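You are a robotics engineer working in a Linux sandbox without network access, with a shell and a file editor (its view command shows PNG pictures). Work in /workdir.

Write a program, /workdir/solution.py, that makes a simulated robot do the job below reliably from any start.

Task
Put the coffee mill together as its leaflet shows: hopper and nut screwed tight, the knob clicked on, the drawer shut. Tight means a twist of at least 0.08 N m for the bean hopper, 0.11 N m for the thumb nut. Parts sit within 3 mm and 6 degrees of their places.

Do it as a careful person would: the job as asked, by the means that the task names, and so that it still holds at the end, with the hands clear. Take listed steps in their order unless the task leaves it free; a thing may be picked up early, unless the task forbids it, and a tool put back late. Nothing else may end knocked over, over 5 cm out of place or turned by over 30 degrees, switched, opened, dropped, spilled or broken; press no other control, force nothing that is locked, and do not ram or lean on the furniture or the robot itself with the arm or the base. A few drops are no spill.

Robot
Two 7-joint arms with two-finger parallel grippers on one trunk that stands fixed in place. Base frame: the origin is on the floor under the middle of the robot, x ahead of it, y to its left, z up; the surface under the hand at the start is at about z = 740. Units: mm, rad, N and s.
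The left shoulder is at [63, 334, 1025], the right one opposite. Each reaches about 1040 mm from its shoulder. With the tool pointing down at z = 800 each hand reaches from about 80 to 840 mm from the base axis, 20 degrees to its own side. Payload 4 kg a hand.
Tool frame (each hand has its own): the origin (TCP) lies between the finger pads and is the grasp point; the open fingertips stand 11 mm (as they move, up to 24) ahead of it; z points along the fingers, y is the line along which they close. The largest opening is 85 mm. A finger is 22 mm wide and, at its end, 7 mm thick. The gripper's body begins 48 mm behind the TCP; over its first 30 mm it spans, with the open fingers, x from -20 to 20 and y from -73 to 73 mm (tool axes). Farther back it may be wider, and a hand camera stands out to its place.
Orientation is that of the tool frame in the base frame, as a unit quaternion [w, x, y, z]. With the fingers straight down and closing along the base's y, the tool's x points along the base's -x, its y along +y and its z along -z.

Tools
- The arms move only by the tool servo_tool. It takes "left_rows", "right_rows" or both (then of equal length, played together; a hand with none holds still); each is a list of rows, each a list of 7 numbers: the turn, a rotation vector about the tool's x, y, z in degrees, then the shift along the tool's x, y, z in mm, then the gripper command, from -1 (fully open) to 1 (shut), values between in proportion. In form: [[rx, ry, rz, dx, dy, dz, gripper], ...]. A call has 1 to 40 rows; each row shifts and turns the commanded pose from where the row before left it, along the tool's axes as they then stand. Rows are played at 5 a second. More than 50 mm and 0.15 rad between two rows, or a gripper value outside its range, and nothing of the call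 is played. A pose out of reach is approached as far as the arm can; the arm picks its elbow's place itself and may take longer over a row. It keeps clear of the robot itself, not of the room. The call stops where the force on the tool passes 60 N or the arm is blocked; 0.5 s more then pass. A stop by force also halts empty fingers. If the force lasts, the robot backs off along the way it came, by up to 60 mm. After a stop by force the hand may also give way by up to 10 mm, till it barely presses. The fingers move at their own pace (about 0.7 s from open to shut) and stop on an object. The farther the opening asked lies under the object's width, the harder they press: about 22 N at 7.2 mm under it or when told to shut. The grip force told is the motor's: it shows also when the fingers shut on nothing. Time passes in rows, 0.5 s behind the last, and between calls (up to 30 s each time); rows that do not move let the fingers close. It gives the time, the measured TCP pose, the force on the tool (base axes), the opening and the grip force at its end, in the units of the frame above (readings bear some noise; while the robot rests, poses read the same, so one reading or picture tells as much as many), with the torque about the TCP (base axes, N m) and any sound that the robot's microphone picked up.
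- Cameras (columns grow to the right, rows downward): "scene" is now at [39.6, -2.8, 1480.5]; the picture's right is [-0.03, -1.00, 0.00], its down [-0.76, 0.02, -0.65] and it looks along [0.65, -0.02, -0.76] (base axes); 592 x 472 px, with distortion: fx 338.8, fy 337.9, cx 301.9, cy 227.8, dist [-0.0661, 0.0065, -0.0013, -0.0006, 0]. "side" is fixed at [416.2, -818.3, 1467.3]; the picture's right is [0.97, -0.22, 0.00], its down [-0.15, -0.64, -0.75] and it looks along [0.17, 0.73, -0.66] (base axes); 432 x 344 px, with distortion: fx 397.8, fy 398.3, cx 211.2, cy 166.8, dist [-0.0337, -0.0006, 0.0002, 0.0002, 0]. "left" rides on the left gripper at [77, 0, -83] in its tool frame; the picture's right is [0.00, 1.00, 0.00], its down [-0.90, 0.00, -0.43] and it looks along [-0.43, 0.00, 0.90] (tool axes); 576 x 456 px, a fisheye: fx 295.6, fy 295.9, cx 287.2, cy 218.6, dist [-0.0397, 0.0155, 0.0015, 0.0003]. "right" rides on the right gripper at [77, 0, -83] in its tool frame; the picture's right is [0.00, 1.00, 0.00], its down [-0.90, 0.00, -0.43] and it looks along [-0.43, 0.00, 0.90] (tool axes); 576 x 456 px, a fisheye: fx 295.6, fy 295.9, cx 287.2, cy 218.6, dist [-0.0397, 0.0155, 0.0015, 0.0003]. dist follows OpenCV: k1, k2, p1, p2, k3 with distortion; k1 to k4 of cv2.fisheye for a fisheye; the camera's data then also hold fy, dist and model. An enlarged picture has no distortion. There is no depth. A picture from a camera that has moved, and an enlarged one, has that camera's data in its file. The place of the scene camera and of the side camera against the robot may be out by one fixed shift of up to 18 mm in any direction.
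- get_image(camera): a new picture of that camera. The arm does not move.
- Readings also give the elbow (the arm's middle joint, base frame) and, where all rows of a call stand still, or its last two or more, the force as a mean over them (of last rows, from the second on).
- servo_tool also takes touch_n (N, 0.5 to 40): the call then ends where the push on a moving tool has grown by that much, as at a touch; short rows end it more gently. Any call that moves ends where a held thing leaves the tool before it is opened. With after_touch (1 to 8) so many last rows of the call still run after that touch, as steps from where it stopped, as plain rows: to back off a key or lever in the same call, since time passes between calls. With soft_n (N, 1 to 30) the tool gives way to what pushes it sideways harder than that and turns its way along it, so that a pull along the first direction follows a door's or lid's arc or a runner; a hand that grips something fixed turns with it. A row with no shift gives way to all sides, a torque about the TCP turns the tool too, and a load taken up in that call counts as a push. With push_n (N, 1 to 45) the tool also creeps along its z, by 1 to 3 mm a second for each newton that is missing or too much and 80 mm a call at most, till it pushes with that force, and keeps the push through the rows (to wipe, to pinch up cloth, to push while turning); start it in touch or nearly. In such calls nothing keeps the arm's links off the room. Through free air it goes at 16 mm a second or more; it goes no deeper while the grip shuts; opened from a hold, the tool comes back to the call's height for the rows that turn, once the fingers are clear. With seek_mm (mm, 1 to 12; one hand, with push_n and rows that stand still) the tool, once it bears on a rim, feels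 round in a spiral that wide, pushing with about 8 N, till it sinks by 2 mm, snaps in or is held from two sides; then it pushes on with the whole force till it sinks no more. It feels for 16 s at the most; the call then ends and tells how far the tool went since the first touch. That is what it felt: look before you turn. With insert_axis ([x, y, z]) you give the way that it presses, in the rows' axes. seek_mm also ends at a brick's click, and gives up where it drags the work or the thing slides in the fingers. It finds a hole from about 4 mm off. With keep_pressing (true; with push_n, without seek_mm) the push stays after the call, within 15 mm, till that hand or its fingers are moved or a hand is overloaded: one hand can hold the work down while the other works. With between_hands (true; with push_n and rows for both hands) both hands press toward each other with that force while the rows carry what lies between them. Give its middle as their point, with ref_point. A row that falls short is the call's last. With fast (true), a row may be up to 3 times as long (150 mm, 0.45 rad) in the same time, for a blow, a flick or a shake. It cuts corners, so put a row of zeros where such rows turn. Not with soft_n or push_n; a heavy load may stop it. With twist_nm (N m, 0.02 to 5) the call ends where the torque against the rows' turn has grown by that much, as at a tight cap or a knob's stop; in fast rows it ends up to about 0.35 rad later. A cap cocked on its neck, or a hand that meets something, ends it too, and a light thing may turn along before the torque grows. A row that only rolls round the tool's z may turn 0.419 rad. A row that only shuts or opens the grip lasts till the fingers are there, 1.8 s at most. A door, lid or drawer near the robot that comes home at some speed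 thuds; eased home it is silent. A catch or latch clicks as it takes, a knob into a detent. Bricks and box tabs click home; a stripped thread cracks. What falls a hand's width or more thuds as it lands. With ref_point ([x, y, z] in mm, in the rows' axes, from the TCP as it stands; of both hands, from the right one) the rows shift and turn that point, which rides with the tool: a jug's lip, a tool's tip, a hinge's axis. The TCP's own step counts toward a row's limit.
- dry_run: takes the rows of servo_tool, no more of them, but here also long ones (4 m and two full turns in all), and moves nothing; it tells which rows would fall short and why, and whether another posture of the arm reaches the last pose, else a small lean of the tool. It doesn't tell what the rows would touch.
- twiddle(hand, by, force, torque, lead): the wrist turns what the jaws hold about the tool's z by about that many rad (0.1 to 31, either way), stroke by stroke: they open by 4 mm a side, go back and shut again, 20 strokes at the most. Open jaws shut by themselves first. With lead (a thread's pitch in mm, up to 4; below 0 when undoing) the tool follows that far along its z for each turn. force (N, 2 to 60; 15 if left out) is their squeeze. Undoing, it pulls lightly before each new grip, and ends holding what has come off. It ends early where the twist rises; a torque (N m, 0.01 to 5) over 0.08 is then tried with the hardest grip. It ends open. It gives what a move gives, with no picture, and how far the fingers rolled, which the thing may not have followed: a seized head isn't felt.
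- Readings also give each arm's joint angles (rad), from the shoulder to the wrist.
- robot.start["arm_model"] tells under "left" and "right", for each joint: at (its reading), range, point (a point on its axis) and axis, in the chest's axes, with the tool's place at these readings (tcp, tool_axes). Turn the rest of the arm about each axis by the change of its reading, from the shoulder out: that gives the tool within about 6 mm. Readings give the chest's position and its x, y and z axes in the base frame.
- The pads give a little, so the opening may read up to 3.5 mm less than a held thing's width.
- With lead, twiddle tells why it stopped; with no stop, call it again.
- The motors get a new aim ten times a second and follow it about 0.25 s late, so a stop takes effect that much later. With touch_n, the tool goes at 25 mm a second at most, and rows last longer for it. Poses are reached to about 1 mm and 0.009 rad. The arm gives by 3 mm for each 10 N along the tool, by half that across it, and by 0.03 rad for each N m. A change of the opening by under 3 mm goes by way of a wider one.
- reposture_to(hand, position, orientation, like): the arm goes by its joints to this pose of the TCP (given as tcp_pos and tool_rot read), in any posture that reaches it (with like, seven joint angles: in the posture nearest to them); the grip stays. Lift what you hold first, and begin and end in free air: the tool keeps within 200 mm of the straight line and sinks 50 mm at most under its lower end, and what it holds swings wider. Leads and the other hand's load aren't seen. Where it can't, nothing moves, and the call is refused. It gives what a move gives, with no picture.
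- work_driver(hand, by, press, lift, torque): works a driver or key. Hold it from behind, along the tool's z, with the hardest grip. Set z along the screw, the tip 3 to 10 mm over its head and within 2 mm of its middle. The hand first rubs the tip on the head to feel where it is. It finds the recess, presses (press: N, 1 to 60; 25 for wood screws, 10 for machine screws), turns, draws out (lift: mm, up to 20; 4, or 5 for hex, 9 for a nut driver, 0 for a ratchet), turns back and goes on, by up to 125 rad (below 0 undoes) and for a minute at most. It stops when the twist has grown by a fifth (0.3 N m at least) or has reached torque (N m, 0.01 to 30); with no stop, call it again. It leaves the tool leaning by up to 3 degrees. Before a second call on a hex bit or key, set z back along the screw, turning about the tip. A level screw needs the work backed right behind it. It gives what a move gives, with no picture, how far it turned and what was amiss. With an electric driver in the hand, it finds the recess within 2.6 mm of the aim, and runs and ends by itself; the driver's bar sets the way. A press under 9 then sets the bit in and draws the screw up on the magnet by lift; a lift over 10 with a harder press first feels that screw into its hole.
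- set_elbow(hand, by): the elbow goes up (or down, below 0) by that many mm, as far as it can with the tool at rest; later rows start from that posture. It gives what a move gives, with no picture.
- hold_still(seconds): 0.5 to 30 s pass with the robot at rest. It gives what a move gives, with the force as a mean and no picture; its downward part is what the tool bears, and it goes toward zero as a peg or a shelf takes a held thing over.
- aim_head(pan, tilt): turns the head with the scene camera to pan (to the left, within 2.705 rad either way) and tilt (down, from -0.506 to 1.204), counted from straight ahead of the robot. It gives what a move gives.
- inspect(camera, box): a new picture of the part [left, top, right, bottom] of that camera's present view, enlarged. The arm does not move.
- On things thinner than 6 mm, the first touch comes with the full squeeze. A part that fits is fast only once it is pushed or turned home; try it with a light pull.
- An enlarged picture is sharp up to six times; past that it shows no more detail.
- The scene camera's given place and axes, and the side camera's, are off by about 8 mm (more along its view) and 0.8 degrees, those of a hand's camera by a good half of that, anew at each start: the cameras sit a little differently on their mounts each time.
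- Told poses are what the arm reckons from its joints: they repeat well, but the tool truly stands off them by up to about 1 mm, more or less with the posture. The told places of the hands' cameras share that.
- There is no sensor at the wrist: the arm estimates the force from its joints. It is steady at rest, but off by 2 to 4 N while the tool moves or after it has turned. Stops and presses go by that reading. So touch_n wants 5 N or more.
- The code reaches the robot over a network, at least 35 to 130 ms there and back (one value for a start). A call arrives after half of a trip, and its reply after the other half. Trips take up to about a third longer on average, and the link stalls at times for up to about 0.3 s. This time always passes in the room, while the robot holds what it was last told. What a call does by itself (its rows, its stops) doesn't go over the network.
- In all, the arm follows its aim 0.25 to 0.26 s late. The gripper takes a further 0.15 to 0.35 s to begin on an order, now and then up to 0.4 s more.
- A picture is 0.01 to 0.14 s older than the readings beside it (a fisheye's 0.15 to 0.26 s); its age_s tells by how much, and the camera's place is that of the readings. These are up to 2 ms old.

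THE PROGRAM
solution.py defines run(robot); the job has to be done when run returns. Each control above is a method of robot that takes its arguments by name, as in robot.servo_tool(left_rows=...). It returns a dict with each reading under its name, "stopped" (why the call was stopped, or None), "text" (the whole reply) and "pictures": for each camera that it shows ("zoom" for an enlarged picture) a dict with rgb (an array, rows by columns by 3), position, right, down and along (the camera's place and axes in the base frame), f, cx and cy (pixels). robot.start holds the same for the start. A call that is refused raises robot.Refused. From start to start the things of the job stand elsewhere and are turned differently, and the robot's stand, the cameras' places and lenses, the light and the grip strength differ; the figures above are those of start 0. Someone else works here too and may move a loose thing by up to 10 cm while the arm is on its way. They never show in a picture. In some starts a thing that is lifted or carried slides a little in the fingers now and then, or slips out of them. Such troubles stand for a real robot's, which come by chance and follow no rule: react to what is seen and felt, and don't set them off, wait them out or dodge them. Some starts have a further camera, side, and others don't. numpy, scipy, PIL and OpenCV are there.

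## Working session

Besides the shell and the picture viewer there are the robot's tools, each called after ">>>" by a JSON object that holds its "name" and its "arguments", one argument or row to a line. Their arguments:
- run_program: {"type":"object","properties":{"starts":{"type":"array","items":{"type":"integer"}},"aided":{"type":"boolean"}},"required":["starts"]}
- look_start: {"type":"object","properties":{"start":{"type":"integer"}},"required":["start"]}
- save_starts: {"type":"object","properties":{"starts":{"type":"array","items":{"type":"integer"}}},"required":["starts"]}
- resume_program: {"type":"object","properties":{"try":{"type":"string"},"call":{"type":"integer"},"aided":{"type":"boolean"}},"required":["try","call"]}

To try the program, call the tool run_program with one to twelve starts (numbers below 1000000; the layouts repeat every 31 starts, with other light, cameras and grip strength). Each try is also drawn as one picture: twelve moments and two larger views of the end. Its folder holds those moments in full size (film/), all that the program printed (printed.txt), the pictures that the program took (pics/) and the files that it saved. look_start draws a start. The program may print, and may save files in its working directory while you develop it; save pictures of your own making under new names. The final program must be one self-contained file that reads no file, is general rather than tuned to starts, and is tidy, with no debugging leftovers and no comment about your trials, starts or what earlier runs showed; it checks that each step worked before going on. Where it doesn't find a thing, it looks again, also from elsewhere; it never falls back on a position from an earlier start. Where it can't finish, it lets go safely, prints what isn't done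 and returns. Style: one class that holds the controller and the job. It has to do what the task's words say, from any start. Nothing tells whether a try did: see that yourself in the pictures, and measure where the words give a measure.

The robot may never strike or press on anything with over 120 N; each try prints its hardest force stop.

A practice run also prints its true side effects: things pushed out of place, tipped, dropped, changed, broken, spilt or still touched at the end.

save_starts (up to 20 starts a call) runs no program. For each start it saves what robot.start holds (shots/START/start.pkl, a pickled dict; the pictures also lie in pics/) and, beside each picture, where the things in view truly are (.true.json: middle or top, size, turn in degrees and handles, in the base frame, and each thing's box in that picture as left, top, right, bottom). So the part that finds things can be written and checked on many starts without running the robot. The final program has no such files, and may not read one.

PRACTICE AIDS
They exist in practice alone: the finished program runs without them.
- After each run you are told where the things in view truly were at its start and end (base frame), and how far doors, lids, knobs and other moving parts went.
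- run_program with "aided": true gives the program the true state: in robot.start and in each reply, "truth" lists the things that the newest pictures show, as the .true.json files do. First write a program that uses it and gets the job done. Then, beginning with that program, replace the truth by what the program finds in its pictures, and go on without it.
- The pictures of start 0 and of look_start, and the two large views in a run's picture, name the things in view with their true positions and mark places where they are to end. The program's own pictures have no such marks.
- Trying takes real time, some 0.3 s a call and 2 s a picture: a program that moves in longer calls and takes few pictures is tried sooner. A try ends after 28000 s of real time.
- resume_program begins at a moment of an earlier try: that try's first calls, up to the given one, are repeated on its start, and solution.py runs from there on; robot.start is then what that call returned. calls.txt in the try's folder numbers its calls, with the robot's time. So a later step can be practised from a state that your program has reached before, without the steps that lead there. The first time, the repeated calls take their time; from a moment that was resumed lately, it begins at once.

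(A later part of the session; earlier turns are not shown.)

>>> {"name": "run_program", "arguments": {
  "starts": [3,5,7,8,9,14,17,10],
  "aided": true
}}

```text
start 3: the program ran to its end; ended at 1916 s after 799 calls; force stops 0; side effects: none; picture: runs/020_start3/film.png
truly, at the start (base frame, mm): mill case middle [704.0, -5.0, 789.0], turned -88.0 degrees; grounds drawer middle [764.0, 183.0, 774.0], turned -85.0 degrees; burr ring middle [577.0, 223.0, 760.0], turned 63.0 degrees; burr spindle middle [641.0, 163.0, 808.0], turned -85.0 degrees; bearing bush middle [684.0, -200.0, 760.0], turned 149.0 degrees; grind setter middle [679.0, -265.0, 761.0], turned -90.0 degrees; crank middle [586.0, 93.0, 753.0], turned -179.0 degrees; bean hopper middle [667.0, 349.0, 781.0], turned -158.0 degrees; thumb nut middle [511.0, -79.0, 749.0], turned -94.0 degrees; crank knob middle [659.0, -146.0, 768.0], turned 74.0 degrees; parts board middle [715.0, 240.0, 751.0], turned -85.0 degrees
truly, at the end (base frame, mm): mill case middle [408.0, 43.0, 789.0], turned -72.0 degrees; grounds drawer middle [389.0, 37.0, 780.0], turned -72.0 degrees; burr ring middle [408.0, 43.0, 837.0], turned 49.0 degrees; burr spindle middle [407.0, 44.0, 880.0], turned -34.0 degrees; bearing bush middle [407.0, 44.0, 891.0], turned -129.0 degrees; grind setter middle [407.0, 44.0, 907.0], turned 70.0 degrees; crank middle [370.0, 60.0, 925.0], turned 157.0 degrees; bean hopper middle [408.0, 43.0, 859.0], turned -11.0 degrees; thumb nut middle [407.0, 44.0, 938.0], turned 140.0 degrees; crank knob middle [333.0, 76.0, 939.0], turned 108.0 degrees
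fit the nut: the nut is not screwed home
fit the knob: the crank was not seen on the mill
fit the knob: the crank was not seen on the mill
fit the knob: the knob does not click on
fit the knob: the knob does not click on
fit the knob: the knob does not click on
Not done: fit the knob; set the crank as the leaflet shows it; check that the drawer is shut

start 5: the program ran to its end; ended at 2113 s after 888 calls; force stops 0; side effects: none; picture: runs/020_start5/film.png
truly, at the start (base frame, mm): mill case middle [675.0, -121.0, 789.0], turned -97.0 degrees; grounds drawer middle [720.0, 59.0, 774.0], turned 57.0 degrees; burr ring middle [544.0, 8.0, 760.0], turned 100.0 degrees; burr spindle middle [595.0, 31.0, 808.0], turned -84.0 degrees; bearing bush middle [764.0, -227.0, 760.0], turned 13.0 degrees; grind setter middle [683.0, -364.0, 761.0], turned -89.0 degrees; crank middle [660.0, -427.0, 761.0], turned 4.0 degrees; bean hopper middle [658.0, 201.0, 781.0], turned 22.0 degrees; thumb nut middle [515.0, -148.0, 749.0], turned -161.0 degrees; crank knob middle [498.0, -219.0, 760.0], turned -17.0 degrees; parts board middle [667.0, 109.0, 751.0], turned -84.0 degrees; parts board middle [692.0, -344.0, 751.0], turned -89.0 degrees
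truly, at the end (base frame, mm): mill case middle [398.0, -8.0, 789.0], turned -82.0 degrees; grounds drawer middle [378.0, -12.0, 780.0], turned -82.0 degrees; burr ring middle [397.0, -9.0, 837.0], turned 96.0 degrees; burr spindle middle [398.0, -8.0, 880.0], turned -154.0 degrees; bearing bush middle [398.0, -8.0, 891.0], turned -86.0 degrees; grind setter middle [399.0, -7.0, 907.0], turned -54.0 degrees; crank middle [432.0, 14.0, 925.0], turned 33.0 degrees; bean hopper middle [398.0, -8.0, 859.0], turned 172.0 degrees; thumb nut middle [399.0, -7.0, 938.0], turned 53.0 degrees; crank knob middle [466.0, 36.0, 939.0], turned 12.0 degrees
fit the case: the case does not stand as it should
fit the knob: the knob does not click on
fit the knob: the knob does not click on
fit the knob: the knob does not click on
fit the knob: the knob does not click on
fit the knob: the knob does not click on
Not done: fit the knob; set the crank as the leaflet shows it; check that the drawer is shut

start 7: the program ran to its end; ended at 2241 s after 916 calls; force stops 0; side effects: none; picture: runs/020_start7/film.png
truly, at the start (base frame, mm): mill case middle [703.0, 44.0, 789.0], turned -92.0 degrees; grounds drawer middle [682.0, 292.0, 774.0], turned 13.0 degrees; burr ring middle [437.0, 277.0, 752.0], turned 52.0 degrees; burr spindle middle [609.0, 185.0, 808.0], turned -90.0 degrees; bearing bush middle [473.0, -184.0, 752.0], turned 128.0 degrees; grind setter middle [684.0, -221.0, 761.0], turned -89.0 degrees; crank middle [743.0, -162.0, 768.0], turned 108.0 degrees; bean hopper middle [831.0, 374.0, 778.0], turned 108.0 degrees; thumb nut middle [577.0, -180.0, 757.0], turned -54.0 degrees; crank knob middle [655.0, -383.0, 761.0], turned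 160.0 degrees; parts board middle [693.0, -201.0, 751.0], turned -89.0 degrees; parts board middle [689.0, 255.0, 751.0], turned -90.0 degrees
truly, at the end (base frame, mm): mill case middle [422.0, 0.0, 789.0], turned -89.0 degrees; grounds drawer middle [402.0, -1.0, 780.0], turned -89.0 degrees; burr ring middle [421.0, -1.0, 837.0], turned 24.0 degrees; burr spindle middle [422.0, 0.0, 879.0], turned -134.0 degrees; bearing bush middle [422.0, 0.0, 891.0], turned 175.0 degrees; grind setter middle [422.0, 0.0, 908.0], turned -44.0 degrees; crank middle [451.0, 29.0, 924.0], turned 46.0 degrees; bean hopper middle [422.0, 0.0, 859.0], turned 167.0 degrees; thumb nut middle [423.0, 0.0, 938.0], turned -66.0 degrees; crank knob middle [479.0, 58.0, 938.0], turned 110.0 degrees
fit the knob: the knob does not click on
fit the knob: the knob does not click on
fit the knob: the knob does not click on
fit the knob: the knob does not click on
fit the knob: the knob does not click on
Not done: fit the knob; set the crank as the leaflet shows it; check that the drawer is shut

start 8: the program ran to its end; ended at 2115 s after 941 calls; force stops 0; side effects: none; picture: runs/020_start8/film.png
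truly, at the start (base frame, mm): mill case middle [659.0, -70.0, 789.0], turned -90.0 degrees; grounds drawer middle [462.0, -30.0, 766.0], turned -112.0 degrees; burr ring middle [523.0, 245.0, 760.0], turned 53.0 degrees; burr spindle middle [584.0, 91.0, 808.0], turned -85.0 degrees; bearing bush middle [661.0, -376.0, 760.0], turned -46.0 degrees; grind setter middle [616.0, -307.0, 761.0], turned -95.0 degrees; crank middle [482.0, -167.0, 753.0], turned 62.0 degrees; bean hopper middle [707.0, 148.0, 781.0], turned -176.0 degrees; thumb nut middle [497.0, -423.0, 753.0], turned -9.0 degrees; crank knob middle [645.0, -240.0, 768.0], turned -79.0 degrees; parts board middle [627.0, -288.0, 751.0], turned -95.0 degrees; parts board middle [658.0, 167.0, 751.0], turned -85.0 degrees; coffee mill leaflet middle [861.0, -333.0, 873.0], turned -95.0 degrees
truly, at the end (base frame, mm): mill case middle [402.0, 140.0, 789.0], turned -90.0 degrees; grounds drawer middle [382.0, 141.0, 780.0], turned -90.0 degrees; burr ring middle [401.0, 141.0, 837.0], turned 39.0 degrees; burr spindle middle [402.0, 140.0, 880.0], turned -148.0 degrees; bearing bush middle [402.0, 140.0, 891.0], turned -15.0 degrees; grind setter middle [403.0, 139.0, 908.0], turned -52.0 degrees; crank middle [427.0, 107.0, 925.0], turned -53.0 degrees; bean hopper middle [402.0, 140.0, 859.0], turned -11.0 degrees; thumb nut middle [403.0, 139.0, 938.0], turned 50.0 degrees; crank knob middle [452.0, 75.0, 939.0], turned -66.0 degrees; parts board middle [627.0, -288.0, 751.0], turned -95.0 degrees
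fit the nut: the nut slipped out of the fingers
fit the knob: the knob does not click on
fit the knob: the knob does not click on
fit the knob: the knob does not click on
fit the knob: the knob does not click on
fit the knob: the knob does not click on
Not done: fit the knob; set the crank as the leaflet shows it; check that the drawer is shut

start 9: the program ran to its end; ended at 1082 s after 501 calls; force stops 0; side effects: none; picture: runs/020_start9/film.png
truly, at the start (base frame, mm): mill case middle [618.0, -9.0, 789.0], turned -90.0 degrees; grounds drawer middle [764.0, 165.0, 774.0], turned -70.0 degrees; burr ring middle [600.0, 320.0, 760.0], turned -167.0 degrees; burr spindle middle [598.0, 159.0, 808.0], turned -82.0 degrees; bearing bush middle [451.0, -6.0, 752.0], turned 60.0 degrees; grind setter middle [629.0, -265.0, 761.0], turned -90.0 degrees; crank middle [466.0, -172.0, 752.0], turned 95.0 degrees; bean hopper middle [448.0, 116.0, 773.0], turned -74.0 degrees; thumb nut middle [453.0, -311.0, 749.0], turned 82.0 degrees; crank knob middle [734.0, -289.0, 768.0], turned 136.0 degrees; parts board middle [639.0, -245.0, 751.0], turned -90.0 degrees; parts board middle [668.0, 239.0, 751.0], turned -82.0 degrees
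truly, at the end (base frame, mm): mill case middle [364.0, -120.0, 789.0], turned -90.0 degrees; grounds drawer middle [344.0, -120.0, 780.0], turned -90.0 degrees; burr ring middle [364.0, -119.0, 837.0], turned 133.0 degrees; burr spindle middle [364.0, -119.0, 879.0], turned -45.0 degrees; bearing bush middle [364.0, -119.0, 891.0], turned 44.0 degrees; grind setter middle [364.0, -119.0, 907.0], turned -45.0 degrees; crank middle [661.0, 31.0, 752.0], turned -171.0 degrees; bean hopper middle [364.0, -120.0, 859.0], turned 106.0 degrees; thumb nut middle [453.0, -311.0, 749.0], turned 82.0 degrees; crank knob middle [718.0, -215.0, 768.0], turned 132.0 degrees; parts board middle [626.0, -163.0, 751.0], turned -94.0 degrees
fit the drawer: the drawer cannot be put in place as it is held
fit the crank: the fingers met something beside the crank
fit the crank: the fingers met something beside the crank
fit the crank: the fingers met something beside the crank
fit the crank: the fingers met something beside the crank
fit the crank: the fingers met something beside the crank
Not done: fit the crank; fit the nut; fit the knob; set the crank as the leaflet shows it; check that the drawer is shut

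start 14: the program ran to its end; ended at 547 s after 301 calls; force stops 0; side effects: none; picture: runs/020_start14/film.png
truly, at the start (base frame, mm): mill case middle [534.0, 27.0, 789.0], turned -99.0 degrees; grounds drawer middle [741.0, 213.0, 774.0], turned -63.0 degrees; burr ring middle [568.0, 312.0, 760.0], turned -6.0 degrees; burr spindle middle [628.0, 187.0, 808.0], turned -83.0 degrees; bearing bush middle [478.0, -251.0, 752.0], turned 75.0 degrees; grind setter middle [658.0, -233.0, 761.0], turned -87.0 degrees; crank middle [682.0, -140.0, 761.0], turned 19.0 degrees; bean hopper middle [723.0, 410.0, 779.0], turned 126.0 degrees; thumb nut middle [775.0, -277.0, 757.0], turned 35.0 degrees; crank knob middle [601.0, -260.0, 768.0], turned 43.0 degrees; parts board middle [666.0, -212.0, 751.0], turned -87.0 degrees
truly, at the end (base frame, mm): mill case middle [419.0, 0.0, 789.0], turned -90.0 degrees; grounds drawer middle [269.0, -15.0, 786.0], turned 126.0 degrees; burr ring middle [568.0, 312.0, 760.0], turned -6.0 degrees; burr spindle middle [628.0, 187.0, 808.0], turned -83.0 degrees; bearing bush middle [478.0, -251.0, 752.0], turned 75.0 degrees; grind setter middle [658.0, -233.0, 761.0], turned -87.0 degrees; crank middle [682.0, -140.0, 761.0], turned 19.0 degrees; bean hopper middle [723.0, 410.0, 779.0], turned 126.0 degrees; thumb nut middle [775.0, -277.0, 757.0], turned 35.0 degrees; crank knob middle [601.0, -260.0, 768.0], turned 43.0 degrees
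fit the drawer: the drawer slipped out of the fingers
fit the drawer: the drawer was not found
fit the drawer: the drawer was not found
fit the drawer: the drawer was not found
fit the drawer: the drawer was not found
Not done: fit the drawer; fit the ring; fit the spindle; fit the hopper; fit the bush; fit the setter; fit the crank; fit the nut; fit the knob; set the crank as the leaflet shows it; check that the drawer is shut

start 17: the program ran to its end; ended at 1224 s after 628 calls; force stops 0; side effects: none; picture: runs/020_start17/film.png
truly, at the start (base frame, mm): mill case middle [530.0, 136.0, 789.0], turned -68.0 degrees; grounds drawer middle [618.0, 540.0, 773.0], turned -158.0 degrees; burr ring middle [435.0, 280.0, 752.0], turned 124.0 degrees; burr spindle middle [572.0, 337.0, 808.0], turned -98.0 degrees; bearing bush middle [523.0, -282.0, 752.0], turned -118.0 degrees; grind setter middle [629.0, -115.0, 761.0], turned -90.0 degrees; crank middle [747.0, -91.0, 761.0], turned 84.0 degrees; bean hopper middle [766.0, 497.0, 781.0], turned 115.0 degrees; thumb nut middle [505.0, -82.0, 757.0], turned -90.0 degrees; crank knob middle [708.0, 79.0, 760.0], turned 164.0 degrees; parts board middle [639.0, -95.0, 751.0], turned -90.0 degrees; parts board middle [661.0, 396.0, 751.0], turned -98.0 degrees; coffee mill leaflet middle [875.0, -120.0, 873.0], turned -90.0 degrees
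truly, at the end (base frame, mm): mill case middle [420.0, -77.0, 803.0], turned 89.0 degrees; grounds drawer middle [400.0, -73.0, 802.0], turned 89.0 degrees; burr ring middle [419.0, -147.0, 790.0], turned -158.0 degrees; burr spindle middle [418.0, -189.0, 796.0], turned -176.0 degrees; bearing bush middle [426.0, -290.0, 752.0], turned 60.0 degrees; grind setter middle [421.0, -322.0, 745.0], turned 64.0 degrees; crank middle [509.0, 121.0, 753.0], turned 133.0 degrees; bean hopper middle [419.0, -147.0, 798.0], turned 4.0 degrees; thumb nut middle [505.0, -82.0, 757.0], turned -90.0 degrees; crank knob middle [708.0, 79.0, 760.0], turned 164.0 degrees
fit the drawer: the drawer is no longer where it was
fit the drawer: the drawer slipped out of the fingers
fit the crank: the crank does not sit in the fingers as it should
fit the crank: the mill was not found
fit the crank: the mill was not found
fit the crank: the mill was not found
fit the crank: the mill was not found
Not done: fit the crank; fit the nut; fit the knob; set the crank as the leaflet shows it; check that the drawer is shut

start 10: the program ran to its end; ended at 2167 s after 934 calls; force stops 0; side effects: none; picture: runs/020_start10/film.png
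truly, at the start (base frame, mm): mill case middle [664.0, 47.0, 789.0], turned -98.0 degrees; grounds drawer middle [487.0, 287.0, 771.0], turned 11.0 degrees; burr ring middle [524.0, 20.0, 752.0], turned 92.0 degrees; burr spindle middle [582.0, 212.0, 808.0], turned -89.0 degrees; bearing bush middle [485.0, -298.0, 760.0], turned 99.0 degrees; grind setter middle [611.0, -210.0, 761.0], turned -91.0 degrees; crank middle [739.0, 201.0, 761.0], turned 62.0 degrees; bean hopper middle [732.0, 424.0, 779.0], turned -22.0 degrees; thumb nut middle [704.0, -115.0, 757.0], turned -171.0 degrees; crank knob middle [584.0, -348.0, 760.0], turned -97.0 degrees; parts board middle [621.0, -191.0, 751.0], turned -91.0 degrees; parts board middle [661.0, 283.0, 751.0], turned -89.0 degrees
truly, at the end (base frame, mm): mill case middle [380.0, -2.0, 789.0], turned -90.0 degrees; grounds drawer middle [360.0, -2.0, 780.0], turned -90.0 degrees; burr ring middle [379.0, -2.0, 837.0], turned 79.0 degrees; burr spindle middle [380.0, -3.0, 880.0], turned -138.0 degrees; bearing bush middle [380.0, -2.0, 891.0], turned 173.0 degrees; grind setter middle [380.0, -3.0, 907.0], turned -34.0 degrees; crank middle [412.0, -28.0, 925.0], turned -38.0 degrees; bean hopper middle [380.0, -2.0, 859.0], turned 109.0 degrees; thumb nut middle [381.0, -3.0, 938.0], turned -3.0 degrees; crank knob middle [443.0, -53.0, 940.0], turned -59.0 degrees; parts board middle [618.0, -191.0, 751.0], turned -91.0 degrees; parts board middle [661.0, 283.0, 751.0], turned -89.0 degrees
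fit the case: the case does not stand as it should
fit the nut: the nut is not screwed home
fit the knob: the knob does not click on
fit the knob: the knob does not click on
fit the knob: the knob does not click on
fit the knob: the knob does not click on
fit the knob: the knob does not click on
Not done: fit the knob; set the crank as the leaflet shows it; check that the drawer is shut
```

```bash
cd /workdir; for s in 3 5 7 8 10; do echo "=== $s"; grep -E "DONE" runs/020_start$s/out.txt | awk '{printf "%s:%s/%s ", $3,$(NF-2),$NF}'; echo; done; awk '/DONE 9/{f=1} f' runs/020_start7/out.txt | cut -c1-220 | head -70
```

```text
=== 3
1:102.6/218 2:195.9/325 3:278.7/414 4:340.0/485 5:407.3/566 6:586.1/754 7:673.9/852 8:738.0/924 9:803.8/988 10:1387.1/1920 
=== 5
1:97.3/223 2:277.4/428 3:379.8/540 4:443.1/612 5:505.7/686 6:670.3/870 7:750.1/952 8:813.7/1009 9:893.2/1083 10:1294.5/1794 
=== 7
1:100.9/209 2:195.7/311 3:301.8/418 4:361.1/493 5:429.4/573 6:621.4/783 7:756.6/933 8:821.4/995 9:889.8/1055 10:1225.8/1522 
=== 8
1:97.3/231 2:191.3/351 3:294.4/456 4:350.9/529 5:412.7/606 6:572.3/792 7:690.4/931 8:769.3/1021 9:843.8/1086 10:1344.2/1968 
=== 10
1:99.2/220 2:294.2/442 3:396.9/560 4:462.1/643 5:533.7/733 6:727.2/946 7:789.5/1015 8:854.5/1075 9:931.4/1151 10:1437.9/2071 
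== DONE 9 fit the crank call 418 clock 889.8 real 1055
locate nut right nut 1.37 [ 577.3 -179.6  757.7] 0 0 <577 -180 757 y-54 t0>
plan nut right direct 902
  last look 0.84 tool 0 lean 0 25.7
  shut 25.6 25.7 38.6 [ 0.6 -0.3 -0.7] [-0.1 -0.9 -0.9]
  grip nut 0.77 [-0.4 -0.1 -0.2] [-0.1 -0.   0. ] opening 25.6
mill right 2.29 [421.8   0.9 739.8] -89.4 <422 1 789 y-89 t0>
  measure spindle right 0.75 [-1.3 -0.1 79.5] -44.1 0.4 <422 2 879 y-134 t0>
  grip nut 0.77 [ 0.1  0.  -0.1] [ 0.   0.2 -0. ] opening 25.6
  lowered [0.1 0.2 0. ] [ 1.2 -0.1  0.9]
  measure nut right 0.75 [ -0.8   1.1 193.6] 30.9 0.3 <422 2 944 y-23 t1>
mill left 2.09 [421.5   1.  740. ] -89.4 <422 1 789 y-89 t0>
  crank 0.46 [ -0.5   0.  172.8] 46.1 1.6 <450 31 924 y46 t3>
  fork left 27.0
mill right 1.65 [421.6   0.8 739.7] -89.5 <422 1 789 y-89 t0>
  measure nut right 0.74 [ -1.1   1.1 193.9] 30.8 0.3 <422 2 944 y-23 t1>
  twiddle nut 16.232 None [-0.8  1.4 -1.2] <421 2 941 y135 t0> <422 1 789 y-89 t0>
    TEXT 478 right hand out of reach, approached as far as the arm can: row 4 (row 4: joint 6, 7 at its end (1 is at the shoulder); short by 1.0 mm and 0.105 rad)
  twiddle nut 12.217 None [-1.8 -0.2 -8.9] <421 1 939 y-165 t0> <421 1 789 y-89 t0>
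    TEXT 480 right hand out of reach, approached as far as the arm can: row 4 (row 4: joint 6, 7 at its end (1 is at the shoulder); short by 1.0 mm and 0.122 rad)
  twiddle nut 3.019 the twist at the wrist rose to the torque asked for [ -9.5   1.6 -19.7] <423 1 939 y-40 t1> <422 0 789 y-89 t0>
  twiddle nut 0.367 the twist at the wrist rose to the torque asked for [  0.1   0.4 -20. ] <422 1 938 y-68 t1> <422 0 789 y-89 t0>
mill right 2.21 [422.1   0.2 740. ] -88.5 <422 0 789 y-89 t0>
  measure nut right 0.81 [ -0.9  -0.3 188.6] 31.8 0.2 <422 1 938 y-68 t1>
== DONE 10 fit the nut call 499 clock 1225.8 real 1522
mill left 1.91 [422.1  -0.2 740.2] -88.6 <422 0 789 y-89 t0>
  crank 0.49 [ -1.6  -0.4 172.8] 43.2 2.1 <451 28 925 y43 t2>
  crank off by 3.2 <451 28 925 y43 t2>
locate knob right knob 1.31 [ 655.3 -382.5  761.2] -83 139 <655 -383 761 y160 t139>
plan knob right staged 1267
  last look 0.84 tool 4 lean 135 32.0
  shut 31.2 32.0 38.4 [ 0.5 -0.4  0.2] [-1.   0.7  2.2]
  grip knob 0.85 [ 0.7 -0.  -0.3] [0.1 0.2 0.2] opening 31.2
  grip knob 0.86 [ 0.2  0.  -0.2] [-0.   0.  -0.1] opening 31.2
  lowered [ 0.2  0.2 -0.3] [-1.2  0.1  4.3]
locate knob right knob 1.21 [ 509.4 -302.1  754.9] -113 82 <509 -302 755 y-18 t81>
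plan knob left direct 1318
  last look 0.91 tool 67 lean 15 32.0
  shut 31.2 32.0 38.3 [0.7 0.4 0.3] [-0.6  0.   1.3]
  grip knob 0.84 [-1.6 -0.  -0. ] [ 0.   0.1 -0. ] opening 31.2
mill left 2.03 [421.7  -0.  739.9] -88.4 <422 0 789 y-89 t0>
  measure crank left 0.58 [ -1.   -0.1 172. ] 43.3 0.7 <451 28 925 y43 t2>
  grip knob 0.81 [ 0.1  0.  -0.1] [ 0.1 -0.2 -0. ] opening 31.2
  lowered [ 0.3  0.2 -2.5] [0.3 0.6 0.4]
  measure knob left 0.77 [-54.6  59.6 180.2] -31.7 1.3 <480 57 940 y92 t2>
mill left 2.13 [421.5  -1.2 740.2] -88.6 <422 0 789 y-89 t0>
  measure knob left 0.82 [-56.   59.4 180. ] -32.1 1.6 <480 57 940 y92 t2>
  press 12 [ 2.4  0.6 -5.4] [1.3 1.2 3.5] ['stopped', 'text', 'clock', 'chest position', 'chest axes', 'head pan, tilt', 'heard', 'truth', 'pictures'] <482 57 935 y92 t4>
mill left 1.67 [420.5  -0.5 740.2] -88.6 <422 0 789 y-89 t0>
  measure knob left 0.72 [-55.   60.6 177.5] -32.3 2.1 <481 56 937 y92 t3>
mill left 1.88 [422.1  -0.7 739.7] -88.6 <422 0 789 y-89 t0>
  measure knob left 0.81 [-55.   58.9 178.3] -32.2 2.5 <481 56 937 y92 t3>
  press 18 [ 2.8  1.4 -3.6] [-0.3  0.   1.3] ['stopped', 'text', 'clock', 'chest position', 'chest axes', 'head pan, tilt', 'truth', 'pictures'] <483 57 934 y92 t5>
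mill left 1.77 [421.4  -0.6 740.3] -88.6 <422 0 789 y-89 t0>
  measure knob left 0.88 [-54.   60.5 178.1] -32.2 2.7 <482 56 937 y92 t3>
mill left 2.17 [421.7  -0.  739.9] -88.3 <422 0 789 y-89 t0>
  measure knob left 0.86 [-53.4  60.2 178. ] -32.1 2.7 <482 56 937 y92 t3>
  press 25 [ 3.1 -0.2 -4.4] [ 1.9  3.5 23.2] ['stopped', 'text', 'clock', 'chest position', 'chest axes', 'head pan, tilt', 'truth', 'pictures'] <485 55 933 y92 t5>
mill left 1.36 [422.3  -0.4 740. ] -88.2 <422 0 789 y-89 t0>
  measure knob left 0.85 [-54.4  59.2 178.2] -31.9 2.7 <481 57 937 y95 t3>
!! fit the knob the knob does not click on 1564
mill left 1.76 [421.6  -0.3 739.9] -88.5 <422 0 789 y-89 t0>
  measure knob left 0.78 [-54.7  59.6 178.1] -32.3 2.6 <481 57 937 y95 t3>
  press 12 [ 2.2  1.  -3.3] [-0.5  0.8  1.9] ['stopped', 'text', 'clock', 'chest position', 'chest axes', 'head pan, tilt', 'truth', 'pictures'] <482 57 935 y95 t5>
mill left 1.82 [420.4  -0.5 740.1] -88.5 <422 0 789 y-89 t0>
  measure knob left 0.88 [-54.9  61.  177.8] -32.2 2.8 <481 57 937 y95 t3>
mill left 2.36 [421.5  -0.1 739.9] -88.4 <422 0 789 y-89 t0>
  measure knob left 0.8 [-54.1  60.  177.5] -31.7 2.7 <481 57 937 y95 t3>
  press 18 [ 2.   0.7 -3.1] [ 0.8 -0.6  2.7] ['stopped', 'text', 'clock', 'chest position', 'chest axes', 'head pan, tilt', 'truth', 'pictures'] <483 57 934 y95 t5>
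mill left 1.67 [420.7  -0.4 740.1] -88.5 <422 0 789 y-89 t0>
```

```bash
cd /workdir && awk '/DONE 8/{f=1} f' runs/020_start3/out.txt | cut -c1-200 | head -75; echo; echo ==== 10;  awk '/DONE 9/{f=1} f' runs/020_start10/out.txt | cut -c1-200 | head -52
```

```text
== DONE 8 fit the setter call 362 clock 738.0 real 924
locate crank left crank 1.29 [585.4  92.5 753.5] -179 2 <586 93 753 y-179 t0>
plan crank left direct 759
  last look 0.43 tool 2 lean 0 23.8
  shut 24.0 23.8 32.5 [ 0.1 -0.4 -0.6] [ 0.8 -1.2  2.1]
  grip crank 0.4 [ 0.2 -0.1  0.1] [0.8 1.4 0.3] opening 24.0
mill left 1.96 [400.5  60.5 739.8] -89.4 <401 60 789 y-89 t0>
  measure spindle left 0.71 [-1.1 -1.1 79.5] -46.1 0.3 <400 61 879 y-135 t0>
  grip crank 0.38 [-0.3 -0.2  0.2] [-0.2  0.6 -0. ] opening 24.0
  lowered [ 0.4 -0.7  0.5] [0.5 0.7 0.7]
  measure crank left 0.4 [ -1.6  -0.3 171.4] 44.4 0.6 <429 89 924 y45 t3>
== DONE 9 fit the crank call 399 clock 803.8 real 988
locate nut right nut 1.11 [510.9 -78.6 749. ] 0 0 <511 -79 749 y-94 t0>
plan nut right direct 823
  last look 0.8 tool 0 lean 0 25.7
  shut 25.6 25.7 32.7 [-0.6  0.2 -0.5] [ 0.2  0.6 -1.6]
  grip nut 0.74 [ 0.   0.1 -0.2] [-0.3  0.4  0. ] opening 25.6
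mill right 1.84 [401.   60.6 739.8] -89.4 <401 60 789 y-89 t0>
  measure spindle right 0.68 [-1.  -0.9 78.7] -33.2 0.3 <400 61 879 y-135 t0>
  grip nut 0.75 [ 0.2 -0.1 -0.2] [ 0.   0.3 -0. ] opening 25.6
  lowered [ 0.  -0.3  0. ] [2.3 0.1 3.2]
  measure nut right 0.54 [ -1.1  -0.4 193.3] 11.8 0.3 <401 61 943 y-82 t0>
mill left 2.23 [400.7  60.9 739.6] -89.4 <401 60 789 y-89 t0>
  crank 0.39 [ -1.2  -0.6 171.8] 44.7 1.7 <429 90 924 y45 t3>
  fork left 27.0
mill right 1.54 [400.8  61.1 739.6] -89.7 <401 60 789 y-89 t0>
  measure nut right 0.66 [ -0.6   0.4 193.4] 11.5 0.5 <401 61 943 y-82 t0>
  twiddle nut 15.882 None [-0.3 -0.4 -2.9] <401 61 941 y93 t0> <401 61 789 y-89 t0>
    TEXT 464 right hand out of reach, approached as far as the arm can: row 5 (row 5: joint 6, 7 at its end (1 is at the shoulder); short by 1.0 mm and 0.07 rad)
  twiddle nut 5.952 None [ -1.2  -9.  -13.9] <398 54 940 y173 t0> <398 54 789 y-84 t0>
    TEXT 466 right hand out of reach, approached as far as the arm can: row 1 (row 1: joint 6, 7 at its end (1 is at the shoulder); short by 2.0 mm and 0.122 rad)
  twiddle nut 9.093 None [ -5.3 -13.6 -15.8] <395 48 940 y37 t1> <396 49 789 y-81 t0>
    TEXT 468 right hand out of reach, approached as far as the arm can: row 3 (row 3: joint 6, 7 at its end (1 is at the shoulder); short by 2.0 mm and 0.122 rad)
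    STOP 469 twiddle the grip shut on nothing
  twiddle nut 0.0 the grip shut on nothing [ -8. -13. -10.] <416 52 944 y132 t7> <401 50 794 y-81 t5>
    STOP 471 twiddle the grip shut on nothing
  twiddle nut 0.017 the grip shut on nothing [-16.5 -13.3 -12.6] <409 45 940 y42 t1> <408 43 789 y-72 t0>
    STOP 473 twiddle the jaws are shut, and hold nothing
  twiddle nut 0.0 the jaws are shut, and hold nothing [ -3.    3.7 -13.5] <410 42 940 y-87 t2> <408 43 789 y-72 t0>
mill right 1.64 [407.5  46.  739.9] -71.6 <408 43 789 y-72 t0>
  measure nut right 0.7 [  2.1   0.1 189.2] 29.7 0.6 <408 44 939 y-97 t1>
!! fit the nut the nut is not screwed home 1209
mill left 2.22 [408.5  43.6 740.1] -71.7 <408 43 789 y-72 t0>
  crank 0.46 [ -2.1  -0.2 171.8] 124.2 1.8 <386 78 925 y124 t2>
  fork left 21.0
mill right 1.78 [407.9  43.4 739.8] -72.0 <408 43 789 y-72 t0>
  measure nut right 0.78 [ -0.8   0.7 189.1] 29.2 0.9 <408 44 939 y-97 t1>
  twiddle nut 14.835 the twist at the wrist rose to the torque asked for [-1.9  0.1 -1.1] <407 45 938 y96 t2> <408 43 789 y-72 t0>
  twiddle nut 0.035 the twist at the wrist rose to the torque asked for [-1.1  0.7 -0.6] <407 45 938 y88 t2> <408 43 789 y-72 t0>
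mill right 1.87 [408.2  43.2 739.7] -71.8 <408 43 789 y-72 t0>
  measure nut right 0.72 [ -1.2  -1.1 188. ] 29.6 1.1 <407 44 938 y93 t1>
== DONE 10 fit the nut call 534 clock 1387.1 real 1920
mill left 1.88 [407.8  44.1 740.2] -71.6 <408 43 789 y-72 t0>
  crank 0.43 [ -1.4  -0.5 171.4] 119.0 0.8 <388 79 925 y119 t1>
  crank off by 34.4 <388 79 925 y119 t1>
mill left 1.17 [407.1  43.2 740.1] -72.4 <408 43 789 y-72 t0>
  crank 0.23 [ -1.3  -0.  171.6] 153.3 0.2 <373 62 925 y153 t0>
!! fit the knob the crank was not seen on the mill 1432
mill left 2.08 [407.6  43.7 739.6] -71.8 <408 43 789 y-72 t0>
  crank 0.23 [ -1.6  -0.4 171. ] 154.3 0.6 <373 62 925 y153 t0>
!! fit the knob the crank was not seen on the mill 1452
mill left 2.26 [407.7  43.8 739.8] -71.8 <408 43 789 y-72 t0>
  crank 0.32 [ -0.2  -0.6 171.5] 153.0 0.2 <373 62 925 y153 t0>
  crank off by 0.3 <373 62 925 y153 t0>
locate knob right knob 1.15 [ 659.2 -145.4  767.7] 0 0 <659 -146 768 y74 t0>
plan knob right direct 1492
  last look 0.88 tool 0 lean 0 32.0
  shut 31.6 32.0 32.6 [ 0.  -0.2 -0.1] [ 0.9  0.3 -1.4]
  grip knob 0.86 [-0.4  0.1 -0.4] [-0.6 -0.1  0. ] opening 31.6
mill right 2.02 [408.1  43.4 739.8] -71.5 <408 43 789 y-72 t0>
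  measure crank right 0.62 [ -0.5   0.3 172.7] 153.1 0.5 <373 62 925 y153 t0>
  grip knob 0.8 [ 0.1 -0.1 -0.1] [ 0.1 -0.2  0. ] opening 31.6
  lowered [ 0.3  0.7 -3.1] [0.9 0.5 0.6]
  measure knob right 0.56 [-57.3 -54.7 181.3] 33.1 0.5 <338 81 941 y107 t0>
mill left 2.15 [407.5  44.1 739.9] -71.8 <408 43 789 y-72 t0>

==== 10
== DONE 9 fit the crank call 444 clock 931.4 real 1151
locate nut right nut 1.1 [ 704.2 -114.2  756.5] 0 1 <704 -115 757 y-171 t0>
plan nut right direct 951
  last look 0.67 tool 45 lean 45 25.7
  shut 25.5 25.7 21.7 [-0.1 -0.4  0.1] [1.3 1.  2.4]
  grip nut 0.88 [-0.6 -0.  -0.3] [ 0.2  0.3 -0.3] opening 25.5
mill right 1.61 [380.7  -0.8 739.6] -90.4 <380 -2 789 y-90 t0>
  measure spindle right 0.76 [ 1.1 -0.1 79.3] -36.9 0.5 <380 -1 879 y-133 t0>
  grip nut 0.89 [-0. -0.  0.] [ 0.   0.  -0.1] opening 25.5
  lowered [-0.1  0.2  0. ] [ 0.1 -0.3  0. ]
  measure nut right 0.68 [ -0.1   0.2 193.9] 68.1 0.4 <381 -1 943 y-104 t0>
mill right 1.64 [379.6  -1.6 739.7] -90.1 <380 -2 789 y-90 t0>
  crank 0.42 [ -0.4   0.8 173.1] -43.3 1.4 <410 -29 924 y-43 t3>
  fork right 27.81137124021828
mill left 1.51 [380.5  -0.5 739.9] -90.1 <380 -2 789 y-90 t0>
  measure nut left 0.71 [ -0.5   0.4 193.5] 68.4 0.2 <381 -1 943 y-104 t0>
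  twiddle nut 16.232 None [-0.4  0.1 -1.1] <381 -1 941 y52 t0> <380 -2 789 y-90 t0>
    TEXT 505 left hand out of reach, approached as far as the arm can: row 5 (row 5: joint 6, 7 at its end (1 is at the shoulder); short by 1.0 mm and 0.122 rad)
  twiddle nut 15.359 None [  0.7  -0.6 -10.6] <382 -2 939 y-91 t0> <380 -2 789 y-90 t0>
    TEXT 507 left hand out of reach, approached as far as the arm can: row 4 (row 4: joint 6, 7 at its end (1 is at the shoulder); short by 1.0 mm and 0.122 rad)
    STOP 508 twiddle the grip shut on nothing
  twiddle nut 0.716 the grip shut on nothing [ 20.9   9.9 -19. ] <380 -3 938 y154 t1> <380 -2 789 y-90 t0>
    STOP 510 twiddle the jaws are shut, and hold nothing
  twiddle nut 0.0 the jaws are shut, and hold nothing [  1.1   7.  -17.5] <379 -21 943 y-176 t7> <380 -6 794 y-90 t5>
    STOP 512 twiddle the jaws are shut, and hold nothing
  twiddle nut 0.0 the jaws are shut, and hold nothing [  0.8   6.2 -17.4] <379 -22 943 y-175 t7> <380 -6 794 y-90 t5>
    STOP 514 twiddle the jaws are shut, and hold nothing
  twiddle nut 0.0 the jaws are shut, and hold nothing [  0.2   5.4 -17.1] <379 -22 943 y-174 t7> <380 -6 794 y-90 t5>
mill left 1.8 [380.1  -0.8 739.6] -89.6 <380 -2 789 y-90 t0>
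  measure nut left 0.78 [  1.3   0.  189.2] 68.9 0.1 <380 -3 938 y-174 t1>
!! fit the nut the nut is not screwed home 1277
mill right 2.07 [379.6  -2.1 739.8] -89.5 <380 -2 789 y-90 t0>
  crank 0.45 [  0.7   0.5 172.4] -45.3 0.4 <408 -32 924 y-45 t2>
  fork right 30.0
mill left 1.81 [379.7  -0.8 739.7] -89.7 <380 -2 789 y-90 t0>
  measure nut left 0.76 [  1.2   0.5 188.7] 68.8 0.4 <380 -3 938 y-174 t1>
  twiddle nut 9.46 the twist at the wrist rose to the torque asked for [ 0.9  0.5 -0.4] <381 -3 938 y-25 t2> <380 -2 789 y-90 t0>
    TEXT 557 left hand out of reach, approached as far as the arm can: row 7 (row 7: joint 6, 7 at its end (1 is at the shoulder); short by 1.0 mm and 0.052 rad)
  twiddle nut 0.175 the twist at the wrist rose to the torque asked for [ 0.5  0.5 -0.1] <382 -3 938 y-25 t2> <380 -2 789 y-90 t0>
mill left 1.55 [381.1  -0.6 739.8] -89.8 <380 -2 789 y-90 t0>
  measure nut left 0.77 [  1.4  -0.5 188.4] 68.8 0.4 <381 -3 938 y-13 t1>
== DONE 10 fit the nut call 576 clock 1437.9 real 2071
mill right 2.09 [379.5  -2.1 739.6] -89.6 <380 -2 789 y-90 t0>
  crank 0.41 [  0.6   0.5 172.7] -47.9 0.5 <407 -33 925 y-48 t1>
  crank off by 3.4 <407 -33 925 y-48 t1>
locate knob right knob 1.38 [ 583.8 -347.3  760.1] 0 0 <584 -348 760 y-97 t0>
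plan knob right direct 1472
  last look 0.88 tool 0 lean 0 32.0
  shut 31.5 32.0 22.2 [-0.3  0.3  0.5] [-0.5 -0.3  0. ]
  grip knob 0.86 [-0.  -0.1 -0.2] [-0.7  0.5  0. ] opening 31.5
mill right 2.02 [379.7  -2.1 739.8] -89.6 <380 -2 789 y-90 t0>
  measure crank right 0.52 [  1.1   1.  171.7] -47.8 0.5 <407 -33 925 y-48 t1>
```

```bash
cd /workdir; wc -l src/*.py; ls runs | tail -12; cat dev/build.sh dev/final.sh dev/state.sh dev/main.py
```

```text
  381 src/a_geom.py
  246 src/b_models.py
  126 src/c_arm.py
  272 src/e_ctl.py
  168 src/f_find.py
  266 src/g_hold.py
  306 src/h_job.py
 1765 total
019_start3
019_start5
019_start7
019_start9
020_start10
020_start14
020_start17
020_start3
020_start5
020_start7
020_start8
020_start9
#!/bin/bash
# usage: build.sh <watchdog seconds> <dev file>...   (dev build with a hard real-time watchdog)
cd /workdir; w=$1; shift
cat src/[a-z]_*.py "$@" > solution.py
cat >> solution.py <<F

_run = run
def run(robot):
    import threading, os, sys
    def bark():
        print('WATCHDOG', flush=True); os._exit(3)
    t = threading.Timer($w, bark); t.daemon = True; t.start()
    try: _run(robot)
    finally: t.cancel()
F
python3 -c "import ast;ast.parse(open('solution.py').read())" && ! grep -n '^ *while ' solution.py; date
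#!/bin/bash
# builds the final solution.py: no dev lines
cd /workdir
cat src/[a-z]_*.py | grep -vE '^ *(say\(|self\.snap\()' > solution.py
python3 -c "import ast;ast.parse(open('solution.py').read())" && ! grep -nE '^ *while |say\(|self\.true\(' solution.py; wc -l solution.py; date
#!/bin/bash
# usage: state.sh runs/NNN_startS label  -> /tmp/state.py (to be listed in build.sh), prints the call number
python3 -c "
import base64,pickle,sys
b=open('/workdir/$1/state_$2.pkl','rb').read();open('/tmp/state.py','w').write('\nSTATE=%r\n'%base64.b64encode(b));print('call',pickle.loads(b)['calls'])"


import pickle, time, traceback
np.set_printoptions(precision=1, suppress=True, linewidth=250)
LONG = {'mill case': 'case', 'grounds drawer': 'drawer', 'burr ring': 'ring', 'burr spindle': 'spindle', 'bean hopper': 'hopper',
        'bearing bush': 'bush', 'grind setter': 'setter', 'crank': 'crank', 'thumb nut': 'nut', 'crank knob': 'knob'}
OUT = open('out.txt', 'w', buffering=1)
def say(*a): print(*a, file=OUT)
class Dev(CoffeeMillJob):
    truth = {}
    done = 0
    def true(self, n):
        t = self.truth.get(n)
        return f"<{' '.join('%d' % v for v in t['centre'])} y{t['yaw']:.0f} t{t['tilt']}>" if t else ''
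    def call(self, tool, **a):
        robot = self.robot
        class R:
            def __getattr__(_, k):
                def f(**a):
                    r = getattr(robot, k)(**a)
                    for t in r.get('truth', []) or []:
                        if t['name'] in LONG: self.truth[LONG[t['name']]] = t
                    if r.get('stopped') and 'as was asked' not in r['stopped'] and 'asked for' not in r['stopped']: say('    STOP', self.calls, tool, r['stopped'][:150])
                    if k not in ('inspect', 'set_elbow', 'get_image'):
                        for l in r['text'].split('\n'):
                            if any(w in l.lower() for w in ('sound', 'click', 'thud', 'crack', 'reach', 'slid', 'slip', 'short')): say('    TEXT', self.calls, l[:170])
                    return r
                return f
        self.robot = R()
        try: return super().call(tool, **a)
        finally: self.robot = robot
    def look(self, *a, **k):
        v = super().look(*a, **k)
        pickle.dump(dict({k: x for k, x in v.items() if k not in ('rgb', 'cache', 'screens')}, png=cv2.imencode('.png', v['rgb'])[1], call=self.calls, hand=a[0], mount=self.mount[a[0]],
                         held=self.held[a[0]], opening=self.opening(a[0]), places=dict(self.places), joined=list(self.joined)), self.film); self.film.flush()
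        return v
    def snap(self, label):
        self.done += 1
        self.play('left', [], rest=1)
        S = {k: v for k, v in self.__dict__.items() if k not in ('robot', 'now', 'lens', 'film')}
        S['lens'] = {h: dict(self.lens[h], rgb=self.lens[h]['rgb'].shape) for h in HANDS}
        pickle.dump(S, open(f'state_{self.done}.pkl', 'wb'))
        say('== DONE', self.done, label, 'call', self.calls, 'clock', self.now['clock'], 'real', round(time.time() - T0))
        if self.done == globals().get('UNTIL'): raise SystemExit
    def steps(self): return super().steps()[self.done:]
    def persist(self, label, step):
        try: return super().persist(label, step)
        except TimeoutError: say('TIMEOUT'); raise
        except Exception: say(traceback.format_exc()); raise
def run(robot):
    global T0
    T0 = time.time()
    robot.start.setdefault('pictures', {})
    j = Dev(robot)
    if 'STATE' in globals():
        import base64
        S = pickle.loads(base64.b64decode(STATE))
        S['lens'] = {h: dict(l, rgb=np.zeros(l['rgb'], np.uint8)) for h, l in S['lens'].items()}
        j.__dict__.update(S)
    j.film = open('views.pkl', 'wb')
    try: j.run()
    except SystemExit: pass
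```

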